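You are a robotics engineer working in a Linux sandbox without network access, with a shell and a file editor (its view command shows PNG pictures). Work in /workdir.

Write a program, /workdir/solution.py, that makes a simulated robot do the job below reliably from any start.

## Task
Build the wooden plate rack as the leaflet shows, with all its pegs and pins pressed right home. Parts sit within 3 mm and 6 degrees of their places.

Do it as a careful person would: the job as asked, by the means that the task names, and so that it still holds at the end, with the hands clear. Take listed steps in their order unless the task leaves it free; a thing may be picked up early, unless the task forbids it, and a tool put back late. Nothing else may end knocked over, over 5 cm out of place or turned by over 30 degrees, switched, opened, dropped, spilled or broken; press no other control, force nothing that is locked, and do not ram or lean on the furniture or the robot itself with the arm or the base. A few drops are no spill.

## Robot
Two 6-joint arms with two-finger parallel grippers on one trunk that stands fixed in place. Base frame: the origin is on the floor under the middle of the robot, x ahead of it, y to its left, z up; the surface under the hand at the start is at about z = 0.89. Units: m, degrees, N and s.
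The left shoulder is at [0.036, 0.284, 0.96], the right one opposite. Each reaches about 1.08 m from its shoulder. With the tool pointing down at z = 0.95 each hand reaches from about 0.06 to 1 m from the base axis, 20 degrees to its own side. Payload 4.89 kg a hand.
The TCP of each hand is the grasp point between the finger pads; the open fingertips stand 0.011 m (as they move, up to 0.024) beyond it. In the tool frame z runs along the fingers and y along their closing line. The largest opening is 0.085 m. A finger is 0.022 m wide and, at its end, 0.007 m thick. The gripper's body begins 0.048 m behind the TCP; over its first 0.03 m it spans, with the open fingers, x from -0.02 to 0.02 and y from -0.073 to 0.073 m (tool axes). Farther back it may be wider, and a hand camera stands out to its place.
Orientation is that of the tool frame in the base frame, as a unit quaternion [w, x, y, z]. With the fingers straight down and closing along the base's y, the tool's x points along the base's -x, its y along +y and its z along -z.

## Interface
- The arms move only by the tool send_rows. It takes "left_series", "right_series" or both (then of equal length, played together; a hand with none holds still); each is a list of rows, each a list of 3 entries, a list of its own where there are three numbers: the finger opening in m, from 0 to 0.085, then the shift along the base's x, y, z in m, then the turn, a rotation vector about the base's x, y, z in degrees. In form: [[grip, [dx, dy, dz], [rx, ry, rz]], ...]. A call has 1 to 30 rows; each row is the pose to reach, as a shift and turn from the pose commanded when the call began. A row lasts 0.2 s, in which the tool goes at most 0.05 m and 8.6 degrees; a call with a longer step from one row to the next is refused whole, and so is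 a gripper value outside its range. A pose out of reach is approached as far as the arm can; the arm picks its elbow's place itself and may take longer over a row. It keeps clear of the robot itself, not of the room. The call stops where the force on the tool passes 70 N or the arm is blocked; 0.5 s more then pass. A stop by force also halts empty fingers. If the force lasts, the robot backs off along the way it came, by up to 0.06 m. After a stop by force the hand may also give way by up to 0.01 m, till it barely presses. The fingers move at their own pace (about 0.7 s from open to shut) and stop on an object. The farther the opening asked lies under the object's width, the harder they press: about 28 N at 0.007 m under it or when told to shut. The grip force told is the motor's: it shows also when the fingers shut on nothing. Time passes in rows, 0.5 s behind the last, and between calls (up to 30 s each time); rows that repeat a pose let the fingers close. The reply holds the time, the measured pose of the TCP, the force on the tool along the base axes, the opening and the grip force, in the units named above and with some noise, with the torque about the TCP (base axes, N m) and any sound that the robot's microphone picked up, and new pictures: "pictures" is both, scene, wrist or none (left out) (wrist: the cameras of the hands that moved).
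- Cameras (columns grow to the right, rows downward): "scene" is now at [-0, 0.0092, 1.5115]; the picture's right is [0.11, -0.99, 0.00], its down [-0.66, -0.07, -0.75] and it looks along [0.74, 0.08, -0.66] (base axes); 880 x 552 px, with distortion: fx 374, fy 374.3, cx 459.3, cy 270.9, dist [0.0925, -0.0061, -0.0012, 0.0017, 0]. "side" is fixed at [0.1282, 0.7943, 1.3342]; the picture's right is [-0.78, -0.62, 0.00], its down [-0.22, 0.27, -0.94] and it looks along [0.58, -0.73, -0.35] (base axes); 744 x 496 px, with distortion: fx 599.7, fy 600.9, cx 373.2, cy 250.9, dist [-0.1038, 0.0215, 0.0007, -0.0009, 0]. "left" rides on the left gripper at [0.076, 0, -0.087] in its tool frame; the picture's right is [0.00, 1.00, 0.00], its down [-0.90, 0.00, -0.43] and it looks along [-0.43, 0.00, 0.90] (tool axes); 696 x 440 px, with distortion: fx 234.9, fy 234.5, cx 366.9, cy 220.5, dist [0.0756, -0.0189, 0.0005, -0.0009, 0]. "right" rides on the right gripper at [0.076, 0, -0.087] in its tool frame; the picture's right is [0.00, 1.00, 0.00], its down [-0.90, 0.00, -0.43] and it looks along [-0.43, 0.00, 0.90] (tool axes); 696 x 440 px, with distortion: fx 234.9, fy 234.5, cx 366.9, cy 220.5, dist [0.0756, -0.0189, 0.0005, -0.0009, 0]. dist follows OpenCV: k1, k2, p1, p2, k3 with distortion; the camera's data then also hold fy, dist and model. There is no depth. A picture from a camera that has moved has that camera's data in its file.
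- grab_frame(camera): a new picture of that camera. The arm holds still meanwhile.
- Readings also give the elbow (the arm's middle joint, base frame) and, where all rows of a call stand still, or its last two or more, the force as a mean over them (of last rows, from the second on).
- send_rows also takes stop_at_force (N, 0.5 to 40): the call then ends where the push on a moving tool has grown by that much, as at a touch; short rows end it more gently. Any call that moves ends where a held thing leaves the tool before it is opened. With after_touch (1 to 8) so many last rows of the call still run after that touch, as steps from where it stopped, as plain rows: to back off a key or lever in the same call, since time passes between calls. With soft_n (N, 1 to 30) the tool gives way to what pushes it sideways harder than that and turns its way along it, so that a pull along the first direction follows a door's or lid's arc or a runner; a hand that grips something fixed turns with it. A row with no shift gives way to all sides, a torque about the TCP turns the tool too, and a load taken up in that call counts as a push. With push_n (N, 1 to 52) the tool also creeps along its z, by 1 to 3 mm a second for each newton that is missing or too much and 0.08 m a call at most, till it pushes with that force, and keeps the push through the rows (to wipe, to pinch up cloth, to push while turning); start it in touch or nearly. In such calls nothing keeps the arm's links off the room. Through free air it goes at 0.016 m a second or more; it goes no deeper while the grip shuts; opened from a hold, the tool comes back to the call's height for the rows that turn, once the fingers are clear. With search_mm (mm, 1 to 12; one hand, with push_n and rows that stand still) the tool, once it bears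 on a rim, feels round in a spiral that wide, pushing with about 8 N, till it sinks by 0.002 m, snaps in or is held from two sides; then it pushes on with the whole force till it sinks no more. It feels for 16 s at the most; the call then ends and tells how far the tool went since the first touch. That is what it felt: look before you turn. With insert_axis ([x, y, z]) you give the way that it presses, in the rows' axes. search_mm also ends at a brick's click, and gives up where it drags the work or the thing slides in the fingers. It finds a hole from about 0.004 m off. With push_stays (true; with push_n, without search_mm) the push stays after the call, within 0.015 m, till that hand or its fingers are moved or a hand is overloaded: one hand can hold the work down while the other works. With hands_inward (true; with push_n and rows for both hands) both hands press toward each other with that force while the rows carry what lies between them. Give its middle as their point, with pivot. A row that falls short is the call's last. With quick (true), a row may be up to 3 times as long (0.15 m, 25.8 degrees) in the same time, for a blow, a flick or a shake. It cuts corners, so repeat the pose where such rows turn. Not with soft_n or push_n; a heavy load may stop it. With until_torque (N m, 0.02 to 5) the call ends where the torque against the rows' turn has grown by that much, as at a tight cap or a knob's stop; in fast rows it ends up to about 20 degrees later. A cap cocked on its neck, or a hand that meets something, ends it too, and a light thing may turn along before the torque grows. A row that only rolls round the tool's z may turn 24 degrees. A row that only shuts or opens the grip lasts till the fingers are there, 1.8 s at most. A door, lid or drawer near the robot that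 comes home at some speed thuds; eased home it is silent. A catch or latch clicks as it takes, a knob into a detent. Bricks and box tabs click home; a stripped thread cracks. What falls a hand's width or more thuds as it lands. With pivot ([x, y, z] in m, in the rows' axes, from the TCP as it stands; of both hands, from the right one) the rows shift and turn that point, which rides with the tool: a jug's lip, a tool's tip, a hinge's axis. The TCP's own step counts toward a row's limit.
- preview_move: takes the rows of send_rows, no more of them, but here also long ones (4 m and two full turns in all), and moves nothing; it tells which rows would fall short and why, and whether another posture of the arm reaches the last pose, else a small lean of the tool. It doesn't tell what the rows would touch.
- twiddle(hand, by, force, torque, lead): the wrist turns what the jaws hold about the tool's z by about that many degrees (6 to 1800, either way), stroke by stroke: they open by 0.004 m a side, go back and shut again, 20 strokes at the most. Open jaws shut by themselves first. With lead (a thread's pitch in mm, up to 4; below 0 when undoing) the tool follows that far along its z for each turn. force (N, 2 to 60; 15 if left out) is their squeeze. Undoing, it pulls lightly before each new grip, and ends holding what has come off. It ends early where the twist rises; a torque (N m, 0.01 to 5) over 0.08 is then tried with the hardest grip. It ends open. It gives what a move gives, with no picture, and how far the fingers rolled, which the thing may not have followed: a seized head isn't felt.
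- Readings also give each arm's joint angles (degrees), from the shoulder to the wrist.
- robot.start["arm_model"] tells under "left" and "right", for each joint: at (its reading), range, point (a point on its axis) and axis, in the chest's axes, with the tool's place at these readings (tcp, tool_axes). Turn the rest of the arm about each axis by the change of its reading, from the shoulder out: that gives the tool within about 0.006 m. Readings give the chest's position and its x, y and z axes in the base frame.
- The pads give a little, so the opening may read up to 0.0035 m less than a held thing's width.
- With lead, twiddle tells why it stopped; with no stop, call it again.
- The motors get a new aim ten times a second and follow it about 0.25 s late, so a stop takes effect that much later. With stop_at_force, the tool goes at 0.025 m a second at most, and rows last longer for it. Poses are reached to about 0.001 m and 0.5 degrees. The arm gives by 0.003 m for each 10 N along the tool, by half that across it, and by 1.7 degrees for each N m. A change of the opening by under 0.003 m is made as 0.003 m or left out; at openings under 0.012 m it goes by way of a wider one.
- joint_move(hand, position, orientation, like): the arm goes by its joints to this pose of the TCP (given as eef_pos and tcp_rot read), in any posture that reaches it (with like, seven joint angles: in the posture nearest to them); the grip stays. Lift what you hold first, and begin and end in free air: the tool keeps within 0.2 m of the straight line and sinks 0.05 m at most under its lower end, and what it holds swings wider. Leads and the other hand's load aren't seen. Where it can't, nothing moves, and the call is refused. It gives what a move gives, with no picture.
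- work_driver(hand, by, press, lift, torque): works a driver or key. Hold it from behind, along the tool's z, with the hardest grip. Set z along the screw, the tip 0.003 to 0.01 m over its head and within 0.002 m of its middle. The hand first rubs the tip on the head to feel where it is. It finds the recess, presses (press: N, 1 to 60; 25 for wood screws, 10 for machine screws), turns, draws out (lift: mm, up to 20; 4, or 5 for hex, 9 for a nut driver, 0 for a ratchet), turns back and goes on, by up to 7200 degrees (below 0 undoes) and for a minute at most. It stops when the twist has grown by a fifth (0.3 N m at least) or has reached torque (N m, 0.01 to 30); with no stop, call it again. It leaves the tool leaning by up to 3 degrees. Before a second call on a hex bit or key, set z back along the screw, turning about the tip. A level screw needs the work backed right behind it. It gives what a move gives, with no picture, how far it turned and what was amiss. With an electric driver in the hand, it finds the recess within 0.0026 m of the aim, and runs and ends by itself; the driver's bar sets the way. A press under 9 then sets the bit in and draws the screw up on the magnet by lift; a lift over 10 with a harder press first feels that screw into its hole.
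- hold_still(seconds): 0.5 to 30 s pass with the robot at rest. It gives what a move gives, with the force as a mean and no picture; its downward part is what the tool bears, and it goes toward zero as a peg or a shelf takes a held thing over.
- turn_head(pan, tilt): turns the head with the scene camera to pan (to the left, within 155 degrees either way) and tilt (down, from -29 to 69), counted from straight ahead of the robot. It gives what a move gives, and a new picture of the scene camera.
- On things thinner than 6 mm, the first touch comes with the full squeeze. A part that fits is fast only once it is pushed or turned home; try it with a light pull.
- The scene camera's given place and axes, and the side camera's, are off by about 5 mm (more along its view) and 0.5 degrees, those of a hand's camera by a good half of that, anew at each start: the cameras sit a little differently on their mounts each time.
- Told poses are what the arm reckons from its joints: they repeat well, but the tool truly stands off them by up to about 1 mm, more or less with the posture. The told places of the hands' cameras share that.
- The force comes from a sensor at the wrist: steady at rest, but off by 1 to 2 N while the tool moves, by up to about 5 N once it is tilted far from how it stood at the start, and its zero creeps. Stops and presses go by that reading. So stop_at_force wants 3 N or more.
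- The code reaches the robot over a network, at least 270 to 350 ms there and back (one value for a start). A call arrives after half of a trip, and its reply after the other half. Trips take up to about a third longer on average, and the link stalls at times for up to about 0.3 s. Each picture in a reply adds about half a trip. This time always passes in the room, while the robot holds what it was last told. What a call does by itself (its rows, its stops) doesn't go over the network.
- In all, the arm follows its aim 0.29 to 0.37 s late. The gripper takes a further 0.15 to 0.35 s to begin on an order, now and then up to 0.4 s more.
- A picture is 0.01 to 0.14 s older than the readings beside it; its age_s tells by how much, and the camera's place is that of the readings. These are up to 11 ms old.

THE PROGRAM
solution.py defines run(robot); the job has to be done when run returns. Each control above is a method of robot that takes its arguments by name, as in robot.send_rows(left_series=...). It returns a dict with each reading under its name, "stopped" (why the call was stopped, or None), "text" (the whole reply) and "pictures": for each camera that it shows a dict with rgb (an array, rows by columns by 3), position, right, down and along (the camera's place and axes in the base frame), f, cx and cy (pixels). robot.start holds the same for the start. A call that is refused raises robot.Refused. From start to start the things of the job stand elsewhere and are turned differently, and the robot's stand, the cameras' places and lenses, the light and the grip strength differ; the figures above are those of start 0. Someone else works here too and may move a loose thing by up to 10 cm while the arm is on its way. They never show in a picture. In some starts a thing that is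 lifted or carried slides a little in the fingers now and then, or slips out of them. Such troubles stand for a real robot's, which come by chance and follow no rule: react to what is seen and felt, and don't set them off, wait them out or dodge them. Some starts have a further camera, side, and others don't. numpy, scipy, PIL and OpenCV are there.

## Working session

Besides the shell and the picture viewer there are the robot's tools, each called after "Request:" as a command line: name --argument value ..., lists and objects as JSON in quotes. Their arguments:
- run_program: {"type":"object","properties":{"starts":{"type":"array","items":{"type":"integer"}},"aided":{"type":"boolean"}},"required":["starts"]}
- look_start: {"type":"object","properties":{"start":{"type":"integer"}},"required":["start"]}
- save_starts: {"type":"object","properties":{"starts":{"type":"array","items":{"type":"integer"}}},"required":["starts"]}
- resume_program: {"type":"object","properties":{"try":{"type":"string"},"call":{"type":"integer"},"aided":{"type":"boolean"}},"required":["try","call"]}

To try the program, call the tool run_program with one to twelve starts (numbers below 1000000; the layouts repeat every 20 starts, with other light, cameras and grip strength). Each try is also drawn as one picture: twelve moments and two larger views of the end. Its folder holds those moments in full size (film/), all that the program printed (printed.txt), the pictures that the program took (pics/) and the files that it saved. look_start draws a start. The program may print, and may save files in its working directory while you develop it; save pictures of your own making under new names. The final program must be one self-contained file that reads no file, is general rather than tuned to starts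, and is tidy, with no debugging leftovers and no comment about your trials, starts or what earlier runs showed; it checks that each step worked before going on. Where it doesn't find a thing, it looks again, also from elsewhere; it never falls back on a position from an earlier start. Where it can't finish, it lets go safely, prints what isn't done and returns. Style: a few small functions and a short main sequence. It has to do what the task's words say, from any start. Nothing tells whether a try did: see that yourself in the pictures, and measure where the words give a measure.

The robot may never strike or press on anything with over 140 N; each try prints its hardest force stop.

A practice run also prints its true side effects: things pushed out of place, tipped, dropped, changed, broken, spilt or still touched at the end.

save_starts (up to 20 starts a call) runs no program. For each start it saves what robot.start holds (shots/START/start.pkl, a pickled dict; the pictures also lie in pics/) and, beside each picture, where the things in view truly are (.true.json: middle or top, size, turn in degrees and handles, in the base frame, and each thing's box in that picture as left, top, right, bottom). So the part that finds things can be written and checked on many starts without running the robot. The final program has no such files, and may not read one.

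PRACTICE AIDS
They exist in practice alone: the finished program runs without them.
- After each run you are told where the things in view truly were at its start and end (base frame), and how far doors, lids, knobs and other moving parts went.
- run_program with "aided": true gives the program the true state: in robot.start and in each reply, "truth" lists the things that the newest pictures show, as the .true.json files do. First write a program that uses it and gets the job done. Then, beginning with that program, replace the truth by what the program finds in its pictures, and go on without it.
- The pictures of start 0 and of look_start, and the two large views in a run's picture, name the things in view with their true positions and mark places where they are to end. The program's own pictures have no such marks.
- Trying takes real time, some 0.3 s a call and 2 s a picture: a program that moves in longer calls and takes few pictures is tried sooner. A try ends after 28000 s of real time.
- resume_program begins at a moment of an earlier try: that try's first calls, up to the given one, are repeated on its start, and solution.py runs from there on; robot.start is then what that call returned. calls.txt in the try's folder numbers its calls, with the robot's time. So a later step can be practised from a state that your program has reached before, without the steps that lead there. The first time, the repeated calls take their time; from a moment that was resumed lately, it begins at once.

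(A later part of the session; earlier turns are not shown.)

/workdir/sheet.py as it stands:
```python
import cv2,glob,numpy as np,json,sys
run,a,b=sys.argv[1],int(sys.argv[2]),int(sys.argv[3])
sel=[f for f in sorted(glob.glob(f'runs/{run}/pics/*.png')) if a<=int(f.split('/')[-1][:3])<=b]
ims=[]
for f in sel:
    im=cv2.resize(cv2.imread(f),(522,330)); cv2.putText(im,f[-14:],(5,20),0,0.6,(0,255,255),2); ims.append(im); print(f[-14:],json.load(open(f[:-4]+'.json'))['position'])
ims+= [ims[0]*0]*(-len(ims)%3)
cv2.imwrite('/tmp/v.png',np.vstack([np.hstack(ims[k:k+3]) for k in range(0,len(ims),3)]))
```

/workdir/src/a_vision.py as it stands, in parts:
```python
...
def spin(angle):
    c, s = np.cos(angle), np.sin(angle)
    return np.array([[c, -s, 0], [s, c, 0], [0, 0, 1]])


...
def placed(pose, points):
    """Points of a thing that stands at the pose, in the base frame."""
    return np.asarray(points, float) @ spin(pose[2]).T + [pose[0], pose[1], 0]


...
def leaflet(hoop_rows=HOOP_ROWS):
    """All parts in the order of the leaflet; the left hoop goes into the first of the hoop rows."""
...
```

View /tmp/v.png

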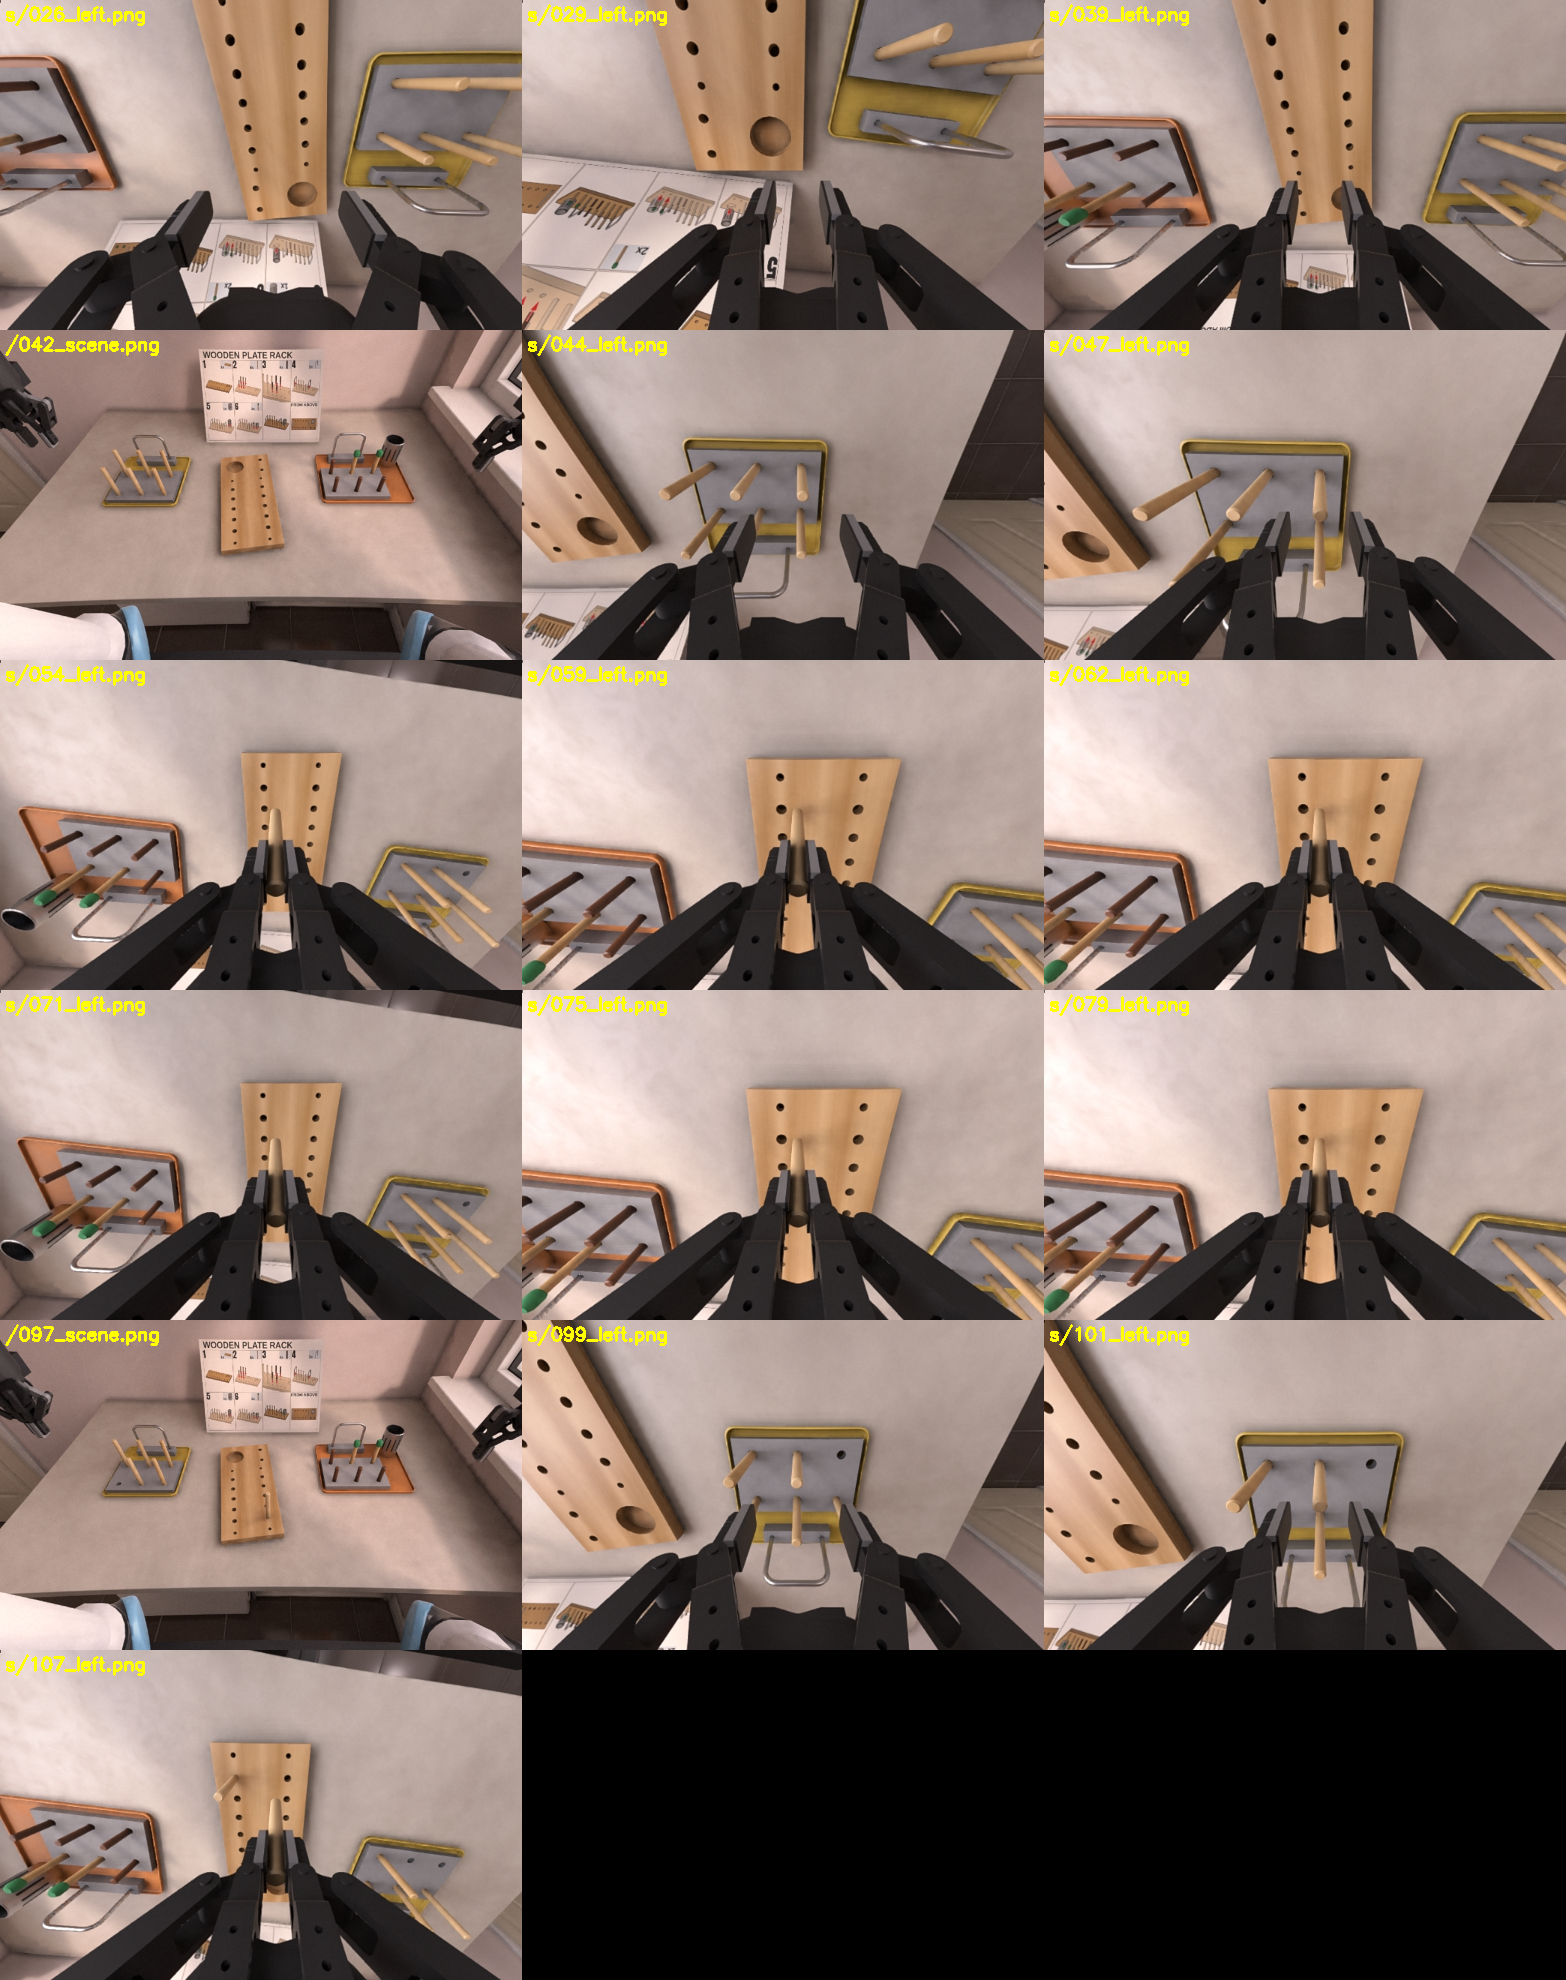

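Request:
run_program --starts '[108,109,110,111,112,113,114,115,116,117,118,119]'

```text
start 108: the program ran to its end; ended at 1049 s after 511 calls; force stops 0; side effects: none; picture: runs/037_start108/film.png
truly, at the start (base frame, m): plate rack board middle [0.575, 0.013, 0.902], turned 52.0 degrees; steel hoop middle [0.672, 0.361, 0.952], turned 1.0 degrees; steel hoop middle [0.71, -0.295, 0.951], turned 0.0 degrees; steel spoon pot middle [0.698, -0.43, 0.941], turned -90.0 degrees; long peg middle [0.519, 0.424, 0.951], turned -89.0 degrees; long peg middle [0.52, 0.358, 0.951], turned -89.0 degrees; long peg middle [0.521, 0.292, 0.951], turned -89.0 degrees; long peg middle [0.596, 0.425, 0.951], turned -89.0 degrees; long peg middle [0.597, 0.359, 0.951], turned -89.0 degrees; long peg middle [0.598, 0.293, 0.951], turned -89.0 degrees; short peg middle [0.558, -0.234, 0.929], turned -90.0 degrees; short peg middle [0.558, -0.3, 0.929], turned -90.0 degrees; short peg middle [0.558, -0.366, 0.929], turned -90.0 degrees; short peg middle [0.635, -0.234, 0.929], turned -90.0 degrees; green-tipped pin middle [0.635, -0.3, 0.946], turned -90.0 degrees; green-tipped pin middle [0.635, -0.366, 0.946], turned -90.0 degrees
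truly, at the end (base frame, m): plate rack board middle [0.545, 0.011, 0.902], turned 57.0 degrees; steel hoop middle [0.58, 0.065, 0.957], turned -123.0 degrees; steel hoop middle [0.457, -0.125, 0.957], turned -123.0 degrees; steel spoon pot middle [0.586, 0.138, 0.946], turned -33.0 degrees; long peg middle [0.515, -0.118, 0.956], turned -32.0 degrees; long peg middle [0.44, -0.07, 0.956], turned -32.0 degrees; long peg middle [0.536, -0.086, 0.956], turned -33.0 degrees; long peg middle [0.46, -0.038, 0.956], turned -20.0 degrees; long peg middle [0.556, -0.055, 0.956], turned -33.0 degrees; long peg middle [0.481, -0.006, 0.956], turned -33.0 degrees; short peg middle [0.577, -0.023, 0.934], turned -33.0 degrees; short peg middle [0.501, 0.026, 0.934], turned -33.0 degrees; short peg middle [0.597, 0.009, 0.934], turned -16.0 degrees; short peg middle [0.522, 0.058, 0.934], turned -33.0 degrees; green-tipped pin middle [0.645, 0.069, 0.951], turned -32.0 degrees; green-tipped pin middle [0.672, 0.111, 0.951], turned -33.0 degrees
A hoop sits 8 mm off in the fingers; allowing for that.
The rack is built.

start 109: the program ran to its end; ended at 1008 s after 489 calls; force stops 0; side effects: none; picture: runs/037_start109/film.png
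truly, at the start (base frame, m): plate rack board middle [0.541, 0.021, 0.902], turned -45.0 degrees; steel hoop middle [0.645, 0.344, 0.952], turned 2.0 degrees; steel hoop middle [0.66, -0.295, 0.951], turned 0.0 degrees; steel spoon pot middle [0.648, -0.43, 0.941], turned -90.0 degrees; long peg middle [0.491, 0.406, 0.951], turned -88.0 degrees; long peg middle [0.493, 0.34, 0.951], turned -88.0 degrees; long peg middle [0.495, 0.274, 0.951], turned -88.0 degrees; long peg middle [0.568, 0.408, 0.951], turned -88.0 degrees; long peg middle [0.57, 0.342, 0.951], turned -88.0 degrees; long peg middle [0.572, 0.276, 0.951], turned -88.0 degrees; short peg middle [0.508, -0.234, 0.929], turned -90.0 degrees; short peg middle [0.508, -0.3, 0.929], turned -90.0 degrees; short peg middle [0.508, -0.366, 0.929], turned -90.0 degrees; short peg middle [0.585, -0.234, 0.929], turned -90.0 degrees; green-tipped pin middle [0.585, -0.3, 0.946], turned -90.0 degrees; green-tipped pin middle [0.585, -0.366, 0.946], turned -90.0 degrees
truly, at the end (base frame, m): plate rack board middle [0.541, 0.021, 0.902], turned -45.0 degrees; steel hoop middle [0.427, 0.135, 0.957], turned -45.0 degrees; steel hoop middle [0.586, -0.025, 0.957], turned -45.0 degrees; steel spoon pot middle [0.656, -0.046, 0.946], turned -135.0 degrees; long peg middle [0.421, 0.078, 0.956], turned -133.0 degrees; long peg middle [0.485, 0.141, 0.956], turned -120.0 degrees; long peg middle [0.448, 0.051, 0.956], turned -135.0 degrees; long peg middle [0.512, 0.114, 0.956], turned -136.0 degrees; long peg middle [0.474, 0.024, 0.956], turned -114.0 degrees; long peg middle [0.538, 0.087, 0.956], turned -134.0 degrees; short peg middle [0.501, -0.003, 0.934], turned -135.0 degrees; short peg middle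 [0.565, 0.06, 0.934], turned -133.0 degrees; short peg middle [0.528, -0.03, 0.934], turned -135.0 degrees; short peg middle [0.592, 0.033, 0.934], turned -135.0 degrees; green-tipped pin middle [0.576, -0.089, 0.951], turned -126.0 degrees; green-tipped pin middle [0.612, -0.125, 0.951], turned -136.0 degrees
The rack is built.

start 110: the program ran to its end; ended at 1075 s after 496 calls; force stops 0; side effects: none; picture: runs/037_start110/film.png
truly, at the start (base frame, m): plate rack board middle [0.596, -0.004, 0.902], turned 157.0 degrees; steel hoop middle [0.736, 0.277, 0.952], turned -8.0 degrees; steel hoop middle [0.76, -0.345, 0.951], turned 0.0 degrees; steel spoon pot middle [0.748, -0.48, 0.941], turned -90.0 degrees; long peg middle [0.595, 0.364, 0.951], turned -98.0 degrees; long peg middle [0.586, 0.298, 0.951], turned -98.0 degrees; long peg middle [0.577, 0.233, 0.951], turned -98.0 degrees; long peg middle [0.671, 0.353, 0.951], turned -98.0 degrees; long peg middle [0.662, 0.288, 0.951], turned -98.0 degrees; long peg middle [0.653, 0.222, 0.951], turned -98.0 degrees; short peg middle [0.608, -0.284, 0.929], turned -90.0 degrees; short peg middle [0.608, -0.35, 0.929], turned -90.0 degrees; short peg middle [0.608, -0.416, 0.929], turned -90.0 degrees; short peg middle [0.685, -0.284, 0.929], turned -90.0 degrees; green-tipped pin middle [0.685, -0.35, 0.946], turned -90.0 degrees; green-tipped pin middle [0.685, -0.416, 0.946], turned -90.0 degrees
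truly, at the end (base frame, m): plate rack board middle [0.553, 0.016, 0.902], turned 156.0 degrees; steel hoop middle [0.701, -0.05, 0.957], turned -24.0 degrees; steel hoop middle [0.495, 0.042, 0.957], turned -24.0 degrees; steel spoon pot middle [0.423, 0.037, 0.946], turned -113.0 degrees; long peg middle [0.686, 0.006, 0.956], turned -114.0 degrees; long peg middle [0.649, -0.076, 0.956], turned -114.0 degrees; long peg middle [0.651, 0.021, 0.956], turned -114.0 degrees; long peg middle [0.614, -0.061, 0.956], turned -114.0 degrees; long peg middle [0.616, 0.037, 0.956], turned -136.0 degrees; long peg middle [0.579, -0.045, 0.956], turned -114.0 degrees; short peg middle [0.582, 0.052, 0.934], turned -114.0 degrees; short peg middle [0.545, -0.03, 0.934], turned -115.0 degrees; short peg middle [0.547, 0.068, 0.934], turned -120.0 degrees; short peg middle [0.51, -0.014, 0.934], turned -139.0 degrees; green-tipped pin middle [0.48, 0.106, 0.951], turned -115.0 degrees; green-tipped pin middle [0.435, 0.126, 0.951], turned -114.0 degrees
The rack is built.

start 111: the program ran to its end; ended at 1038 s after 489 calls; force stops 0; side effects: none; picture: runs/037_start111/film.png
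truly, at the start (base frame, m): plate rack board middle [0.625, 0.127, 0.902], turned 164.0 degrees; steel hoop middle [0.741, 0.435, 0.952], turned -2.0 degrees; steel hoop middle [0.76, -0.195, 0.951], turned 0.0 degrees; steel spoon pot middle [0.748, -0.33, 0.941], turned -90.0 degrees; long peg middle [0.591, 0.505, 0.951], turned -92.0 degrees; long peg middle [0.589, 0.439, 0.951], turned -92.0 degrees; long peg middle [0.587, 0.373, 0.951], turned -92.0 degrees; long peg middle [0.668, 0.503, 0.951], turned -92.0 degrees; long peg middle [0.666, 0.437, 0.951], turned -92.0 degrees; long peg middle [0.664, 0.371, 0.951], turned -92.0 degrees; short peg middle [0.608, -0.134, 0.929], turned -90.0 degrees; short peg middle [0.608, -0.2, 0.929], turned -90.0 degrees; short peg middle [0.608, -0.266, 0.929], turned -90.0 degrees; short peg middle [0.685, -0.134, 0.929], turned -90.0 degrees; green-tipped pin middle [0.685, -0.2, 0.946], turned -90.0 degrees; green-tipped pin middle [0.685, -0.266, 0.946], turned -90.0 degrees
truly, at the end (base frame, m): plate rack board middle [0.625, 0.127, 0.902], turned 164.0 degrees; steel hoop middle [0.781, 0.082, 0.957], turned -16.0 degrees; steel hoop middle [0.564, 0.144, 0.957], turned -16.0 degrees; steel spoon pot middle [0.492, 0.13, 0.946], turned -105.0 degrees; long peg middle [0.758, 0.135, 0.956], turned -106.0 degrees; long peg middle [0.733, 0.049, 0.956], turned -106.0 degrees; long peg middle [0.721, 0.146, 0.956], turned -106.0 degrees; long peg middle [0.696, 0.059, 0.956], turned -105.0 degrees; long peg middle [0.685, 0.156, 0.956], turned -106.0 degrees; long peg middle [0.66, 0.07, 0.956], turned -106.0 degrees; short peg middle [0.648, 0.167, 0.934], turned -106.0 degrees; short peg middle [0.623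, 0.08, 0.934], turned -106.0 degrees; short peg middle [0.612, 0.177, 0.934], turned -105.0 degrees; short peg middle [0.587, 0.091, 0.934], turned -105.0 degrees; green-tipped pin middle [0.541, 0.205, 0.951], turned -106.0 degrees; green-tipped pin middle [0.493, 0.219, 0.951], turned -106.0 degrees
The rack is built.

start 112: the program ran to its end; ended at 933 s after 489 calls; force stops 0; side effects: none; picture: runs/037_start112/film.png
truly, at the start (base frame, m): plate rack board middle [0.541, 0.085, 0.902], turned -2.0 degrees; steel hoop middle [0.621, 0.329, 0.952], turned 5.0 degrees; steel hoop middle [0.66, -0.295, 0.951], turned 0.0 degrees; steel spoon pot middle [0.648, -0.43, 0.941], turned -90.0 degrees; long peg middle [0.464, 0.381, 0.951], turned -85.0 degrees; long peg middle [0.47, 0.316, 0.951], turned -85.0 degrees; long peg middle [0.476, 0.25, 0.951], turned -85.0 degrees; long peg middle [0.54, 0.388, 0.951], turned -85.0 degrees; long peg middle [0.546, 0.323, 0.951], turned -85.0 degrees; long peg middle [0.552, 0.257, 0.951], turned -85.0 degrees; short peg middle [0.508, -0.234, 0.929], turned -90.0 degrees; short peg middle [0.508, -0.3, 0.929], turned -90.0 degrees; short peg middle [0.508, -0.366, 0.929], turned -90.0 degrees; short peg middle [0.585, -0.234, 0.929], turned -90.0 degrees; green-tipped pin middle [0.585, -0.3, 0.946], turned -90.0 degrees; green-tipped pin middle [0.585, -0.366, 0.946], turned -90.0 degrees
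truly, at the end (base frame, m): plate rack board middle [0.541, 0.085, 0.902], turned -2.0 degrees; steel hoop middle [0.605, 0.082, 0.957], turned -2.0 degrees; steel hoop middle [0.379, 0.092, 0.957], turned -2.0 degrees; steel spoon pot middle [0.671, 0.114, 0.946], turned -92.0 degrees; long peg middle [0.414, 0.046, 0.956], turned -92.0 degrees; long peg middle [0.418, 0.136, 0.956], turned -93.0 degrees; long peg middle [0.452, 0.044, 0.956], turned -113.0 degrees; long peg middle [0.456, 0.134, 0.956], turned -92.0 degrees; long peg middle [0.49, 0.043, 0.956], turned -92.0 degrees; long peg middle [0.494, 0.132, 0.956], turned -93.0 degrees; short peg middle [0.528, 0.041, 0.934], turned -92.0 degrees; short peg middle [0.532, 0.131, 0.934], turned -93.0 degrees; short peg middle [0.566, 0.039, 0.934], turned -83.0 degrees; short peg middle [0.57, 0.129, 0.934], turned -77.0 degrees; green-tipped pin middle [0.642, 0.029, 0.951], turned -73.0 degrees; green-tipped pin middle [0.692, 0.027, 0.951], turned -93.0 degrees
The rack is built.

start 113: the program ran to its end; ended at 1130 s after 534 calls; force stops 0; side effects: none; picture: runs/037_start113/film.png
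truly, at the start (base frame, m): plate rack board middle [0.558, 0.057, 0.902], turned 28.0 degrees; steel hoop middle [0.677, 0.369, 0.952], turned 7.0 degrees; steel hoop middle [0.71, -0.245, 0.951], turned 0.0 degrees; steel spoon pot middle [0.698, -0.38, 0.941], turned -90.0 degrees; long peg middle [0.518, 0.415, 0.951], turned -83.0 degrees; long peg middle [0.526, 0.349, 0.951], turned -83.0 degrees; long peg middle [0.535, 0.284, 0.951], turned -83.0 degrees; long peg middle [0.594, 0.425, 0.951], turned -83.0 degrees; long peg middle [0.603, 0.359, 0.951], turned -83.0 degrees; long peg middle [0.611, 0.294, 0.951], turned -83.0 degrees; short peg middle [0.558, -0.184, 0.929], turned -90.0 degrees; short peg middle [0.558, -0.25, 0.929], turned -90.0 degrees; short peg middle [0.558, -0.316, 0.929], turned -90.0 degrees; short peg middle [0.635, -0.184, 0.929], turned -90.0 degrees; green-tipped pin middle [0.635, -0.25, 0.946], turned -90.0 degrees; green-tipped pin middle [0.635, -0.316, 0.946], turned -90.0 degrees
truly, at the end (base frame, m): plate rack board middle [0.543, 0.046, 0.902], turned 29.0 degrees; steel hoop middle [0.599, 0.077, 0.957], turned -151.0 degrees; steel hoop middle [0.4, -0.032, 0.957], turned -151.0 degrees; steel spoon pot middle [0.638, 0.137, 0.946], turned -61.0 degrees; long peg middle [0.454, -0.054, 0.956], turned -61.0 degrees; long peg middle [0.411, 0.025, 0.956], turned -61.0 degrees; long peg middle [0.488, -0.035, 0.956], turned -61.0 degrees; long peg middle [0.445, 0.044, 0.956], turned -61.0 degrees; long peg middle [0.521, -0.017, 0.956], turned -61.0 degrees; long peg middle [0.478, 0.062, 0.956], turned -85.0 degrees; short peg middle [0.554, 0.001, 0.934], turned -62.0 degrees; short peg middle [0.512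, 0.08, 0.934], turned -61.0 degrees; short peg middle [0.588, 0.019, 0.934], turned -27.0 degrees; short peg middle [0.545, 0.098, 0.934], turned -62.0 degrees; green-tipped pin middle [0.658, 0.049, 0.951], turned -60.0 degrees; green-tipped pin middle [0.703, 0.073, 0.951], turned -61.0 degrees
A short peg is not in yet; trying again.
A short peg is neither in the hand nor upright on its tray; looking for it.
The rack is built.

start 114: the program ran to its end; ended at 969 s after 484 calls; force stops 0; side effects: none; picture: runs/037_start114/film.png
truly, at the start (base frame, m): plate rack board middle [0.513, 0.007, 0.902], turned -165.0 degrees; steel hoop middle [0.652, 0.351, 0.952], turned 5.0 degrees; steel hoop middle [0.66, -0.295, 0.951], turned 0.0 degrees; steel spoon pot middle [0.648, -0.43, 0.941], turned -90.0 degrees; long peg middle [0.495, 0.403, 0.951], turned -85.0 degrees; long peg middle [0.501, 0.337, 0.951], turned -85.0 degrees; long peg middle [0.507, 0.272, 0.951], turned -85.0 degrees; long peg middle [0.572, 0.41, 0.951], turned -85.0 degrees; long peg middle [0.578, 0.344, 0.951], turned -85.0 degrees; long peg middle [0.584, 0.279, 0.951], turned -85.0 degrees; short peg middle [0.508, -0.234, 0.929], turned -90.0 degrees; short peg middle [0.508, -0.3, 0.929], turned -90.0 degrees; short peg middle [0.508, -0.366, 0.929], turned -90.0 degrees; short peg middle [0.585, -0.234, 0.929], turned -90.0 degrees; green-tipped pin middle [0.585, -0.3, 0.946], turned -90.0 degrees; green-tipped pin middle [0.585, -0.366, 0.946], turned -90.0 degrees
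truly, at the end (base frame, m): plate rack board middle [0.513, 0.008, 0.902], turned -165.0 degrees; steel hoop middle [0.668, 0.051, 0.957], turned -165.0 degrees; steel hoop middle [0.451, -0.009, 0.957], turned -164.0 degrees; steel spoon pot middle [0.398, -0.059, 0.946], turned -74.0 degrees; long peg middle [0.621, 0.084, 0.956], turned -75.0 degrees; long peg middle [0.645, -0.003, 0.956], turned -74.0 degrees; long peg middle [0.584, 0.074, 0.956], turned -75.0 degrees; long peg middle [0.608, -0.013, 0.956], turned -75.0 degrees; long peg middle [0.548, 0.064, 0.956], turned -95.0 degrees; long peg middle [0.572, -0.023, 0.956], turned -75.0 degrees; short peg middle [0.511, 0.054, 0.934], turned -85.0 degrees; short peg middle [0.535, -0.033, 0.934], turned -75.0 degrees; short peg middle [0.475, 0.044, 0.934], turned -74.0 degrees; short peg middle [0.498, -0.043, 0.934], turned -75.0 degrees; green-tipped pin middle [0.4, 0.03, 0.951], turned -75.0 degrees; green-tipped pin middle [0.351, 0.017, 0.951], turned -74.0 degrees
A hoop sits 6 mm off in the fingers; allowing for that.
The rack is built.

start 115: the program ran to its end; ended at 1014 s after 489 calls; force stops 0; side effects: none; picture: runs/037_start115/film.png
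truly, at the start (base frame, m): plate rack board middle [0.604, 0.124, 0.902], turned -92.0 degrees; steel hoop middle [0.705, 0.441, 0.952], turned 1.0 degrees; steel hoop middle [0.71, -0.195, 0.951], turned 0.0 degrees; steel spoon pot middle [0.698, -0.33, 0.941], turned -90.0 degrees; long peg middle [0.552, 0.505, 0.951], turned -89.0 degrees; long peg middle [0.553, 0.439, 0.951], turned -89.0 degrees; long peg middle [0.553, 0.373, 0.951], turned -89.0 degrees; long peg middle [0.629, 0.506, 0.951], turned -89.0 degrees; long peg middle [0.63, 0.44, 0.951], turned -89.0 degrees; long peg middle [0.63, 0.374, 0.951], turned -89.0 degrees; short peg middle [0.558, -0.134, 0.929], turned -90.0 degrees; short peg middle [0.558, -0.2, 0.929], turned -90.0 degrees; short peg middle [0.558, -0.266, 0.929], turned -90.0 degrees; short peg middle [0.635, -0.134, 0.929], turned -90.0 degrees; green-tipped pin middle [0.635, -0.2, 0.946], turned -90.0 degrees; green-tipped pin middle [0.635, -0.266, 0.946], turned -90.0 degrees
truly, at the end (base frame, m): plate rack board middle [0.604, 0.124, 0.902], turned -92.0 degrees; steel hoop middle [0.608, 0.286, 0.957], turned -92.0 degrees; steel hoop middle [0.601, 0.06, 0.957], turned -92.0 degrees; steel spoon pot middle [0.634, -0.006, 0.946], turned -1.0 degrees; long peg middle [0.563, 0.25, 0.956], turned -2.0 degrees; long peg middle [0.653, 0.247, 0.956], turned -2.0 degrees; long peg middle [0.561, 0.212, 0.956], turned -2.0 degrees; long peg middle [0.651, 0.209, 0.956], turned -2.0 degrees; long peg middle [0.56, 0.174, 0.956], turned -2.0 degrees; long peg middle [0.65, 0.171, 0.956], turned -1.0 degrees; short peg middle [0.559, 0.136, 0.934], turned -2.0 degrees; short peg middle [0.649, 0.133, 0.934],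 turned -2.0 degrees; short peg middle [0.558, 0.098, 0.934], turned -2.0 degrees; short peg middle [0.648, 0.095, 0.934], turned -1.0 degrees; green-tipped pin middle [0.548, 0.022, 0.951], turned -2.0 degrees; green-tipped pin middle [0.547, -0.028, 0.951], turned -1.0 degrees
The rack is built.

start 116: the program ran to its end; ended at 1025 s after 509 calls; force stops 0; side effects: none; picture: runs/037_start116/film.png
truly, at the start (base frame, m): plate rack board middle [0.631, 0.137, 0.902], turned 155.0 degrees; steel hoop middle [0.751, 0.429, 0.952], turned -5.0 degrees; steel hoop middle [0.76, -0.195, 0.951], turned 0.0 degrees; steel spoon pot middle [0.748, -0.33, 0.941], turned -90.0 degrees; long peg middle [0.605, 0.508, 0.951], turned -95.0 degrees; long peg middle [0.599, 0.442, 0.951], turned -95.0 degrees; long peg middle [0.594, 0.376, 0.951], turned -95.0 degrees; long peg middle [0.682, 0.501, 0.951], turned -95.0 degrees; long peg middle [0.676, 0.435, 0.951], turned -95.0 degrees; long peg middle [0.67, 0.37, 0.951], turned -95.0 degrees; short peg middle [0.608, -0.134, 0.929], turned -90.0 degrees; short peg middle [0.608, -0.2, 0.929], turned -90.0 degrees; short peg middle [0.608, -0.266, 0.929], turned -90.0 degrees; short peg middle [0.685, -0.134, 0.929], turned -90.0 degrees; green-tipped pin middle [0.685, -0.2, 0.946], turned -90.0 degrees; green-tipped pin middle [0.685, -0.266, 0.946], turned -90.0 degrees
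truly, at the end (base frame, m): plate rack board middle [0.613, 0.128, 0.902], turned 156.0 degrees; steel hoop middle [0.761, 0.062, 0.957], turned -24.0 degrees; steel hoop middle [0.554, 0.153, 0.957], turned -24.0 degrees; steel spoon pot middle [0.482, 0.149, 0.946], turned -113.0 degrees; long peg middle [0.745, 0.118, 0.956], turned -114.0 degrees; long peg middle [0.709, 0.035, 0.956], turned -114.0 degrees; long peg middle [0.711, 0.133, 0.956], turned -114.0 degrees; long peg middle [0.674, 0.051, 0.956], turned -114.0 degrees; long peg middle [0.676, 0.149, 0.956], turned -114.0 degrees; long peg middle [0.639, 0.066, 0.956], turned -114.0 degrees; short peg middle [0.641, 0.164, 0.934], turned -114.0 degrees; short peg middle [0.605, 0.082, 0.934], turned -114.0 degrees; short peg middle [0.607, 0.18, 0.934], turned -114.0 degrees; short peg middle [0.57, 0.097, 0.934], turned -115.0 degrees; green-tipped pin middle [0.54, 0.217, 0.951], turned -114.0 degrees; green-tipped pin middle [0.494, 0.237, 0.951], turned -114.0 degrees
The rack is built.

start 117: the program ran to its end; ended at 993 s after 495 calls; force stops 0; side effects: none; picture: runs/037_start117/film.png
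truly, at the start (base frame, m): plate rack board middle [0.519, 0.173, 0.902], turned 1.0 degrees; steel hoop middle [0.649, 0.455, 0.952], turned 2.0 degrees; steel hoop middle [0.66, -0.195, 0.951], turned 0.0 degrees; steel spoon pot middle [0.648, -0.33, 0.941], turned -90.0 degrees; long peg middle [0.495, 0.516, 0.951], turned -88.0 degrees; long peg middle [0.497, 0.45, 0.951], turned -88.0 degrees; long peg middle [0.499, 0.384, 0.951], turned -88.0 degrees; long peg middle [0.572, 0.518, 0.951], turned -88.0 degrees; long peg middle [0.574, 0.452, 0.951], turned -88.0 degrees; long peg middle [0.576, 0.386, 0.951], turned -88.0 degrees; short peg middle [0.508, -0.134, 0.929], turned -90.0 degrees; short peg middle [0.508, -0.2, 0.929], turned -90.0 degrees; short peg middle [0.508, -0.266, 0.929], turned -90.0 degrees; short peg middle [0.585, -0.134, 0.929], turned -90.0 degrees; green-tipped pin middle [0.585, -0.2, 0.946], turned -90.0 degrees; green-tipped pin middle [0.585, -0.266, 0.946], turned -90.0 degrees
truly, at the end (base frame, m): plate rack board middle [0.486, 0.137, 0.902], turned 1.0 degrees; steel hoop middle [0.55, 0.139, 0.957], turned -179.0 degrees; steel hoop middle [0.324, 0.134, 0.957], turned -179.0 degrees; steel spoon pot middle [0.612, 0.173, 0.946], turned -89.0 degrees; long peg middle [0.362, 0.089, 0.956], turned -89.0 degrees; long peg middle [0.36, 0.179, 0.956], turned -88.0 degrees; long peg middle [0.4, 0.09, 0.956], turned -89.0 degrees; long peg middle [0.398, 0.18, 0.956], turned -99.0 degrees; long peg middle [0.438, 0.091, 0.956], turned -89.0 degrees; long peg middle [0.436, 0.181, 0.956], turned -89.0 degrees; short peg middle [0.476, 0.092, 0.934], turned -71.0 degrees; short peg middle [0.474, 0.182, 0.934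], turned -89.0 degrees; short peg middle [0.514, 0.093, 0.934], turned -89.0 degrees; short peg middle [0.512, 0.183, 0.934], turned -89.0 degrees; green-tipped pin middle [0.59, 0.088, 0.951], turned -89.0 degrees; green-tipped pin middle [0.64, 0.088, 0.951], turned -89.0 degrees
The rack is built.

start 118: the program ran to its end; ended at 1014 s after 493 calls; force stops 0; side effects: none; picture: runs/037_start118/film.png
truly, at the start (base frame, m): plate rack board middle [0.584, 0.024, 0.902], turned 155.0 degrees; steel hoop middle [0.71, 0.396, 0.952], turned 2.0 degrees; steel hoop middle [0.71, -0.245, 0.951], turned 0.0 degrees; steel spoon pot middle [0.698, -0.38, 0.941], turned -90.0 degrees; long peg middle [0.556, 0.458, 0.951], turned -88.0 degrees; long peg middle [0.558, 0.392, 0.951], turned -88.0 degrees; long peg middle [0.56, 0.326, 0.951], turned -88.0 degrees; long peg middle [0.633, 0.46, 0.951], turned -88.0 degrees; long peg middle [0.635, 0.394, 0.951], turned -88.0 degrees; long peg middle [0.637, 0.328, 0.951], turned -88.0 degrees; short peg middle [0.558, -0.184, 0.929], turned -90.0 degrees; short peg middle [0.558, -0.25, 0.929], turned -90.0 degrees; short peg middle [0.558, -0.316, 0.929], turned -90.0 degrees; short peg middle [0.635, -0.184, 0.929], turned -90.0 degrees; green-tipped pin middle [0.635, -0.25, 0.946], turned -90.0 degrees; green-tipped pin middle [0.635, -0.316, 0.946], turned -90.0 degrees
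truly, at the end (base frame, m): plate rack board middle [0.567, 0.037, 0.902], turned 154.0 degrees; steel hoop middle [0.713, -0.033, 0.957], turned -25.0 degrees; steel hoop middle [0.509, 0.065, 0.957], turned -26.0 degrees; steel spoon pot middle [0.436, 0.061, 0.946], turned -115.0 degrees; long peg middle [0.699, 0.023, 0.956], turned -116.0 degrees; long peg middle [0.66, -0.058, 0.956], turned -116.0 degrees; long peg middle [0.664, 0.04, 0.956], turned -136.0 degrees; long peg middle [0.626, -0.041, 0.956], turned -115.0 degrees; long peg middle [0.63, 0.056, 0.956], turned -115.0 degrees; long peg middle [0.591, -0.025, 0.956], turned -132.0 degrees; short peg middle [0.596, 0.073, 0.934], turned -144.0 degrees; short peg middle [0.557, -0.009, 0.934], turned -87.0 degrees; short peg middle [0.561, 0.089, 0.934], turned -116.0 degrees; short peg middle [0.523, 0.008, 0.934], turned -116.0 degrees; green-tipped pin middle [0.496, 0.128, 0.951], turned -114.0 degrees; green-tipped pin middle [0.451, 0.15, 0.951], turned -132.0 degrees
A hoop sits 6 mm off in the fingers; allowing for that.
A spoon pot sits 26 mm off in the fingers; allowing for that.
The rack is built.

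start 119: the program ran to its end; ended at 973 s after 487 calls; force stops 0; side effects: none; picture: runs/037_start119/film.png
truly, at the start (base frame, m): plate rack board middle [0.604, 0.059, 0.902], turned -87.0 degrees; steel hoop middle [0.688, 0.373, 0.952], turned -5.0 degrees; steel hoop middle [0.71, -0.245, 0.951], turned 0.0 degrees; steel spoon pot middle [0.698, -0.38, 0.941], turned -90.0 degrees; long peg middle [0.543, 0.453, 0.951], turned -95.0 degrees; long peg middle [0.537, 0.388, 0.951], turned -95.0 degrees; long peg middle [0.531, 0.322, 0.951], turned -95.0 degrees; long peg middle [0.62, 0.446, 0.951], turned -95.0 degrees; long peg middle [0.614, 0.38, 0.951], turned -95.0 degrees; long peg middle [0.607, 0.315, 0.951], turned -95.0 degrees; short peg middle [0.558, -0.184, 0.929], turned -90.0 degrees; short peg middle [0.558, -0.25, 0.929], turned -90.0 degrees; short peg middle [0.558, -0.316, 0.929], turned -90.0 degrees; short peg middle [0.635, -0.184, 0.929], turned -90.0 degrees; green-tipped pin middle [0.635, -0.25, 0.946], turned -90.0 degrees; green-tipped pin middle [0.635, -0.316, 0.946], turned -90.0 degrees
truly, at the end (base frame, m): plate rack board middle [0.604, 0.059, 0.902], turned -87.0 degrees; steel hoop middle [0.597, 0.221, 0.957], turned -87.0 degrees; steel hoop middle [0.607, -0.005, 0.957], turned -88.0 degrees; steel spoon pot middle [0.644, -0.069, 0.946], turned -177.0 degrees; long peg middle [0.554, 0.182, 0.956], turned -178.0 degrees; long peg middle [0.644, 0.186, 0.956], turned -178.0 degrees; long peg middle [0.556, 0.144, 0.956], turned -178.0 degrees; long peg middle [0.646, 0.148, 0.956], turned -178.0 degrees; long peg middle [0.557, 0.106, 0.956], turned -178.0 degrees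; long peg middle [0.647, 0.11, 0.956], turned -177.0 degrees; short peg middle [0.559, 0.068, 0.934], turned -177.0 degrees; short peg middle [0.649, 0.072, 0.934], turned -178.0 degrees; short peg middle [0.561, 0.03, 0.934], turned -177.0 degrees; short peg middle [0.65, 0.034, 0.934], turned -178.0 degrees; green-tipped pin middle [0.557, -0.047, 0.951], turned -177.0 degrees; green-tipped pin middle [0.559, -0.097, 0.951], turned -178.0 degrees
The rack is built.
```

```bash
cd /workdir && cat > /tmp/end2.py <<'E'
import numpy as np, solution as S
from scipy.optimize import least_squares
D={
108:"0.545 0.011 57|.58 .065;.457 -.125;.586 .138;.515 -.118;.44 -.07;.536 -.086;.46 -.038;.556 -.055;.481 -.006;.577 -.023;.501 .026;.597 .009;.522 .058;.645 .069;.672 .111",
109:"0.541 0.021 -45|.427 .135;.586 -.025;.656 -.046;.421 .078;.485 .141;.448 .051;.512 .114;.474 .024;.538 .087;.501 -.003;.565 .06;.528 -.03;.592 .033;.576 -.089;.612 -.125",
110:"0.553 0.016 156|.701 -.05;.495 .042;.423 .037;.686 .006;.649 -.076;.651 .021;.614 -.061;.616 .037;.579 -.045;.582 .052;.545 -.03;.547 .068;.51 -.014;.48 .106;.435 .126",
111:"0.625 0.127 164|.781 .082;.564 .144;.492 .13;.758 .135;.733 .049;.721 .146;.696 .059;.685 .156;.66 .07;.648 .167;.623 .08;.612 .177;.587 .091;.541 .205;.493 .219",
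112:"0.541 0.085 -2|.605 .082;.379 .092;.671 .114;.414 .046;.418 .136;.452 .044;.456 .134;.49 .043;.494 .132;.528 .041;.532 .131;.566 .039;.57 .129;.642 .029;.692 .027",
113:"0.543 0.046 29|.599 .077;.4 -.032;.638 .137;.454 -.054;.411 .025;.488 -.035;.445 .044;.521 -.017;.478 .062;.554 .001;.512 .08;.588 .019;.545 .098;.658 .049;.703 .073",
114:"0.513 0.008 -165|.668 .051;.451 -.009;.398 -.059;.621 .084;.645 -.003;.584 .074;.608 -.013;.548 .064;.572 -.023;.511 .054;.535 -.033;.475 .044;.498 -.043;.4 .03;.351 .017",
115:"0.604 0.124 -92|.608 .286;.601 .06;.634 -.006;.563 .25;.653 .247;.561 .212;.651 .209;.56 .174;.65 .171;.559 .136;.649 .133;.558 .098;.648 .095;.548 .022;.547 -.028",
116:"0.613 0.128 156|.761 .062;.554 .153;.482 .149;.745 .118;.709 .035;.711 .133;.674 .051;.676 .149;.639 .066;.641 .164;.605 .082;.607 .18;.57 .097;.54 .217;.494 .237",
117:"0.486 0.137 1|.55 .139;.324 .134;.612 .173;.362 .089;.36 .179;.4 .09;.398 .18;.438 .091;.436 .181;.476 .092;.474 .182;.514 .093;.512 .183;.59 .088;.64 .088",
118:"0.567 0.037 154|.713 -.033;.509 .065;.436 .061;.699 .023;.66 -.058;.664 .04;.626 -.041;.63 .056;.591 -.025;.596 .073;.557 -.009;.561 .089;.523 .008;.496 .128;.451 .15",
119:"0.604 0.059 -87|.597 .221;.607 -.005;.644 -.069;.554 .182;.644 .186;.556 .144;.646 .148;.557 .106;.647 .11;.559 .068;.649 .072;.561 .03;.65 .034;.557 -.047;.559 -.097",
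}
kinds=[S.HOOP]*2+[S.POT]+[S.LONG_PEG]*6+[S.SHORT_PEG]*4+[S.PIN]*2
for k,v in D.items():
    b,p=v.split('|'); b=np.array(b.split(),float); P=np.array([q.split() for q in p.split(';')],float)
    pose=np.array([b[0],b[1],np.radians(b[2])])
    seats=np.array([min((s.seat for s in S.leaflet() if s.kind is kd),key=lambda s:np.linalg.norm(S.placed(pose,[*s,0])[:2]-q)) for q,kd in zip(P,kinds)])
    assert len({tuple(s) for s in seats})==15
    f=lambda x:(S.placed(x,np.c_[seats,np.zeros(15)])[:,:2]-P)
    x=least_squares(lambda x:f(x)[3:].ravel(),pose).x
    r=-f(x)@S.spin(x[2])[:2,:2]*1e3
    print(k,'board diff',((x-pose)[:2]*1e3).round(1),'hoops',r[0].round(1),r[1].round(1),'pot',r[2].round(1),'pegs max %.1f'%np.linalg.norm(r[3:],axis=1).max())
E
python3 /tmp/end2.py; for r in 113 118; do ls runs/037_start$r/pics/*.png | sed 's/.*\///;s/.png//' | tr '\n' ' '; echo; done
```

```text
108 board diff [ 0.1 -0.2] hoops [0.4 0.1] [0.1 0.3] pot [-0.   0.7] pegs max 0.7
109 board diff [-0.1 -0.4] hoops [ 0.6 -0.6] [0.2 0. ] pot [-0.7  1. ] pegs max 0.6
110 board diff [ 0.2 -0.1] hoops [ 0.1 -0.4] [-0.3  0. ] pot [-1.6  0.1] pegs max 0.7
111 board diff [ 0.3 -0.4] hoops [ 0.  -0.4] [-0.3  0.3] pot [-0.  -0.3] pegs max 0.5
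112 board diff [0.  0.4] hoops [ 0.1 -0.6] [-0.2 -0.4] pot [-0.4  0.2] pegs max 0.5
113 board diff [-0.2 -0.3] hoops [0.4 0.7] [-0.5 -0.2] pot [-1.7  0.9] pegs max 1.0
114 board diff [-0.5 -0.5] hoops [ 0.5 -0.8] [-0.3 -0.4] pot [-1.  -0.2] pegs max 0.7
115 board diff [-0.4 -0.5] hoops [-0.6 -0.8] [-0.5 -0.6] pot [-0.6  0.5] pegs max 0.4
116 board diff [-0.1 -0.6] hoops [ 0.1 -0.4] [0.2 0.6] pot [-0.6 -0.5] pegs max 0.7
117 board diff [-0.   0.1] hoops [0.1 0.4] [0.  0.6] pot [-2.2 -1. ] pegs max 0.7
118 board diff [-0.5 -0.2] hoops [-0.3 -0.3] [ 0.1 -0.7] pot [-0.8  0.5] pegs max 0.6
119 board diff [ 0.4 -0.1] hoops [-0.3 -0.3] [-0.1 -0.2] pot [ 0.5 -0.1] pegs max 0.8
000_left 000_right 000_scene 000_side 004_scene 007_right 009_right 012_right 014_right 018_left 021_left 023_left 026_left 029_left 038_left 041_scene 043_left 046_left 048_left 055_left 060_left 063_left 082_scene 084_left 086_left 092_left 097_left 100_left 118_scene 120_left 122_left 128_left 133_left 136_left 153_scene 155_left 157_left 163_left 167_left 170_left 187_scene 189_left 191_left 197_left 201_left 204_left 221_scene 223_left 225_left 230_left 235_left 238_left 254_scene 256_right 258_right 260_right 265_right 270_right 273_right 289_scene 291_right 293_right 298_right 302_right 306_right 322_scene 324_right 326_right 331_right 341_right 343_right 345_scene 347_left 349_left 351_left 353_left 355_left 358_left 370_right 374_right 377_right 393_scene 395_right 397_right 402_right 406_right 409_right 425_scene 427_left 429_left 434_left 438_left 441_left 455_left 457_scene 459_right 461_right 466_right 470_right 473_right 487_right 489_scene 491_right 493_right 498_right 502_right 505_right 519_scene 521_right 523_right 528_right 532_right 535_right 551_scene 553_right 555_right 560_right 564_right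 567_right 
000_left 000_right 000_scene 000_side 004_scene 007_right 009_right 012_right 014_right 018_left 021_left 023_left 026_left 029_left 038_left 041_scene 043_left 046_left 053_left 058_left 061_left 080_scene 082_left 084_left 090_left 095_left 099_left 116_scene 118_left 120_left 126_left 131_left 134_left 151_scene 153_left 155_left 161_left 165_left 168_left 185_scene 187_left 189_left 195_left 199_left 202_left 219_scene 221_left 223_left 228_left 233_left 236_left 252_scene 254_right 256_right 261_right 266_right 269_right 285_scene 287_right 289_right 294_right 298_right 302_right 318_scene 320_right 322_right 327_right 331_right 334_right 350_scene 352_right 354_right 359_right 363_right 366_right 382_scene 384_left 386_left 391_left 395_left 398_left 412_left 414_scene 416_right 418_right 423_right 427_right 430_right 444_right 446_scene 448_right 450_right 455_right 462_right 476_scene 478_right 480_right 485_right 489_right 492_right 508_scene 510_right 512_right 517_right 521_right 524_right 
```

```bash
cd /workdir && python3 sheet.py 037_start113 324 358 >/dev/null; cp /tmp/v.png /tmp/v1.png; python3 sheet.py 037_start118 446 480 > /dev/null; cp /tmp/v.png /tmp/v2.png
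```

```text
(no output)
```

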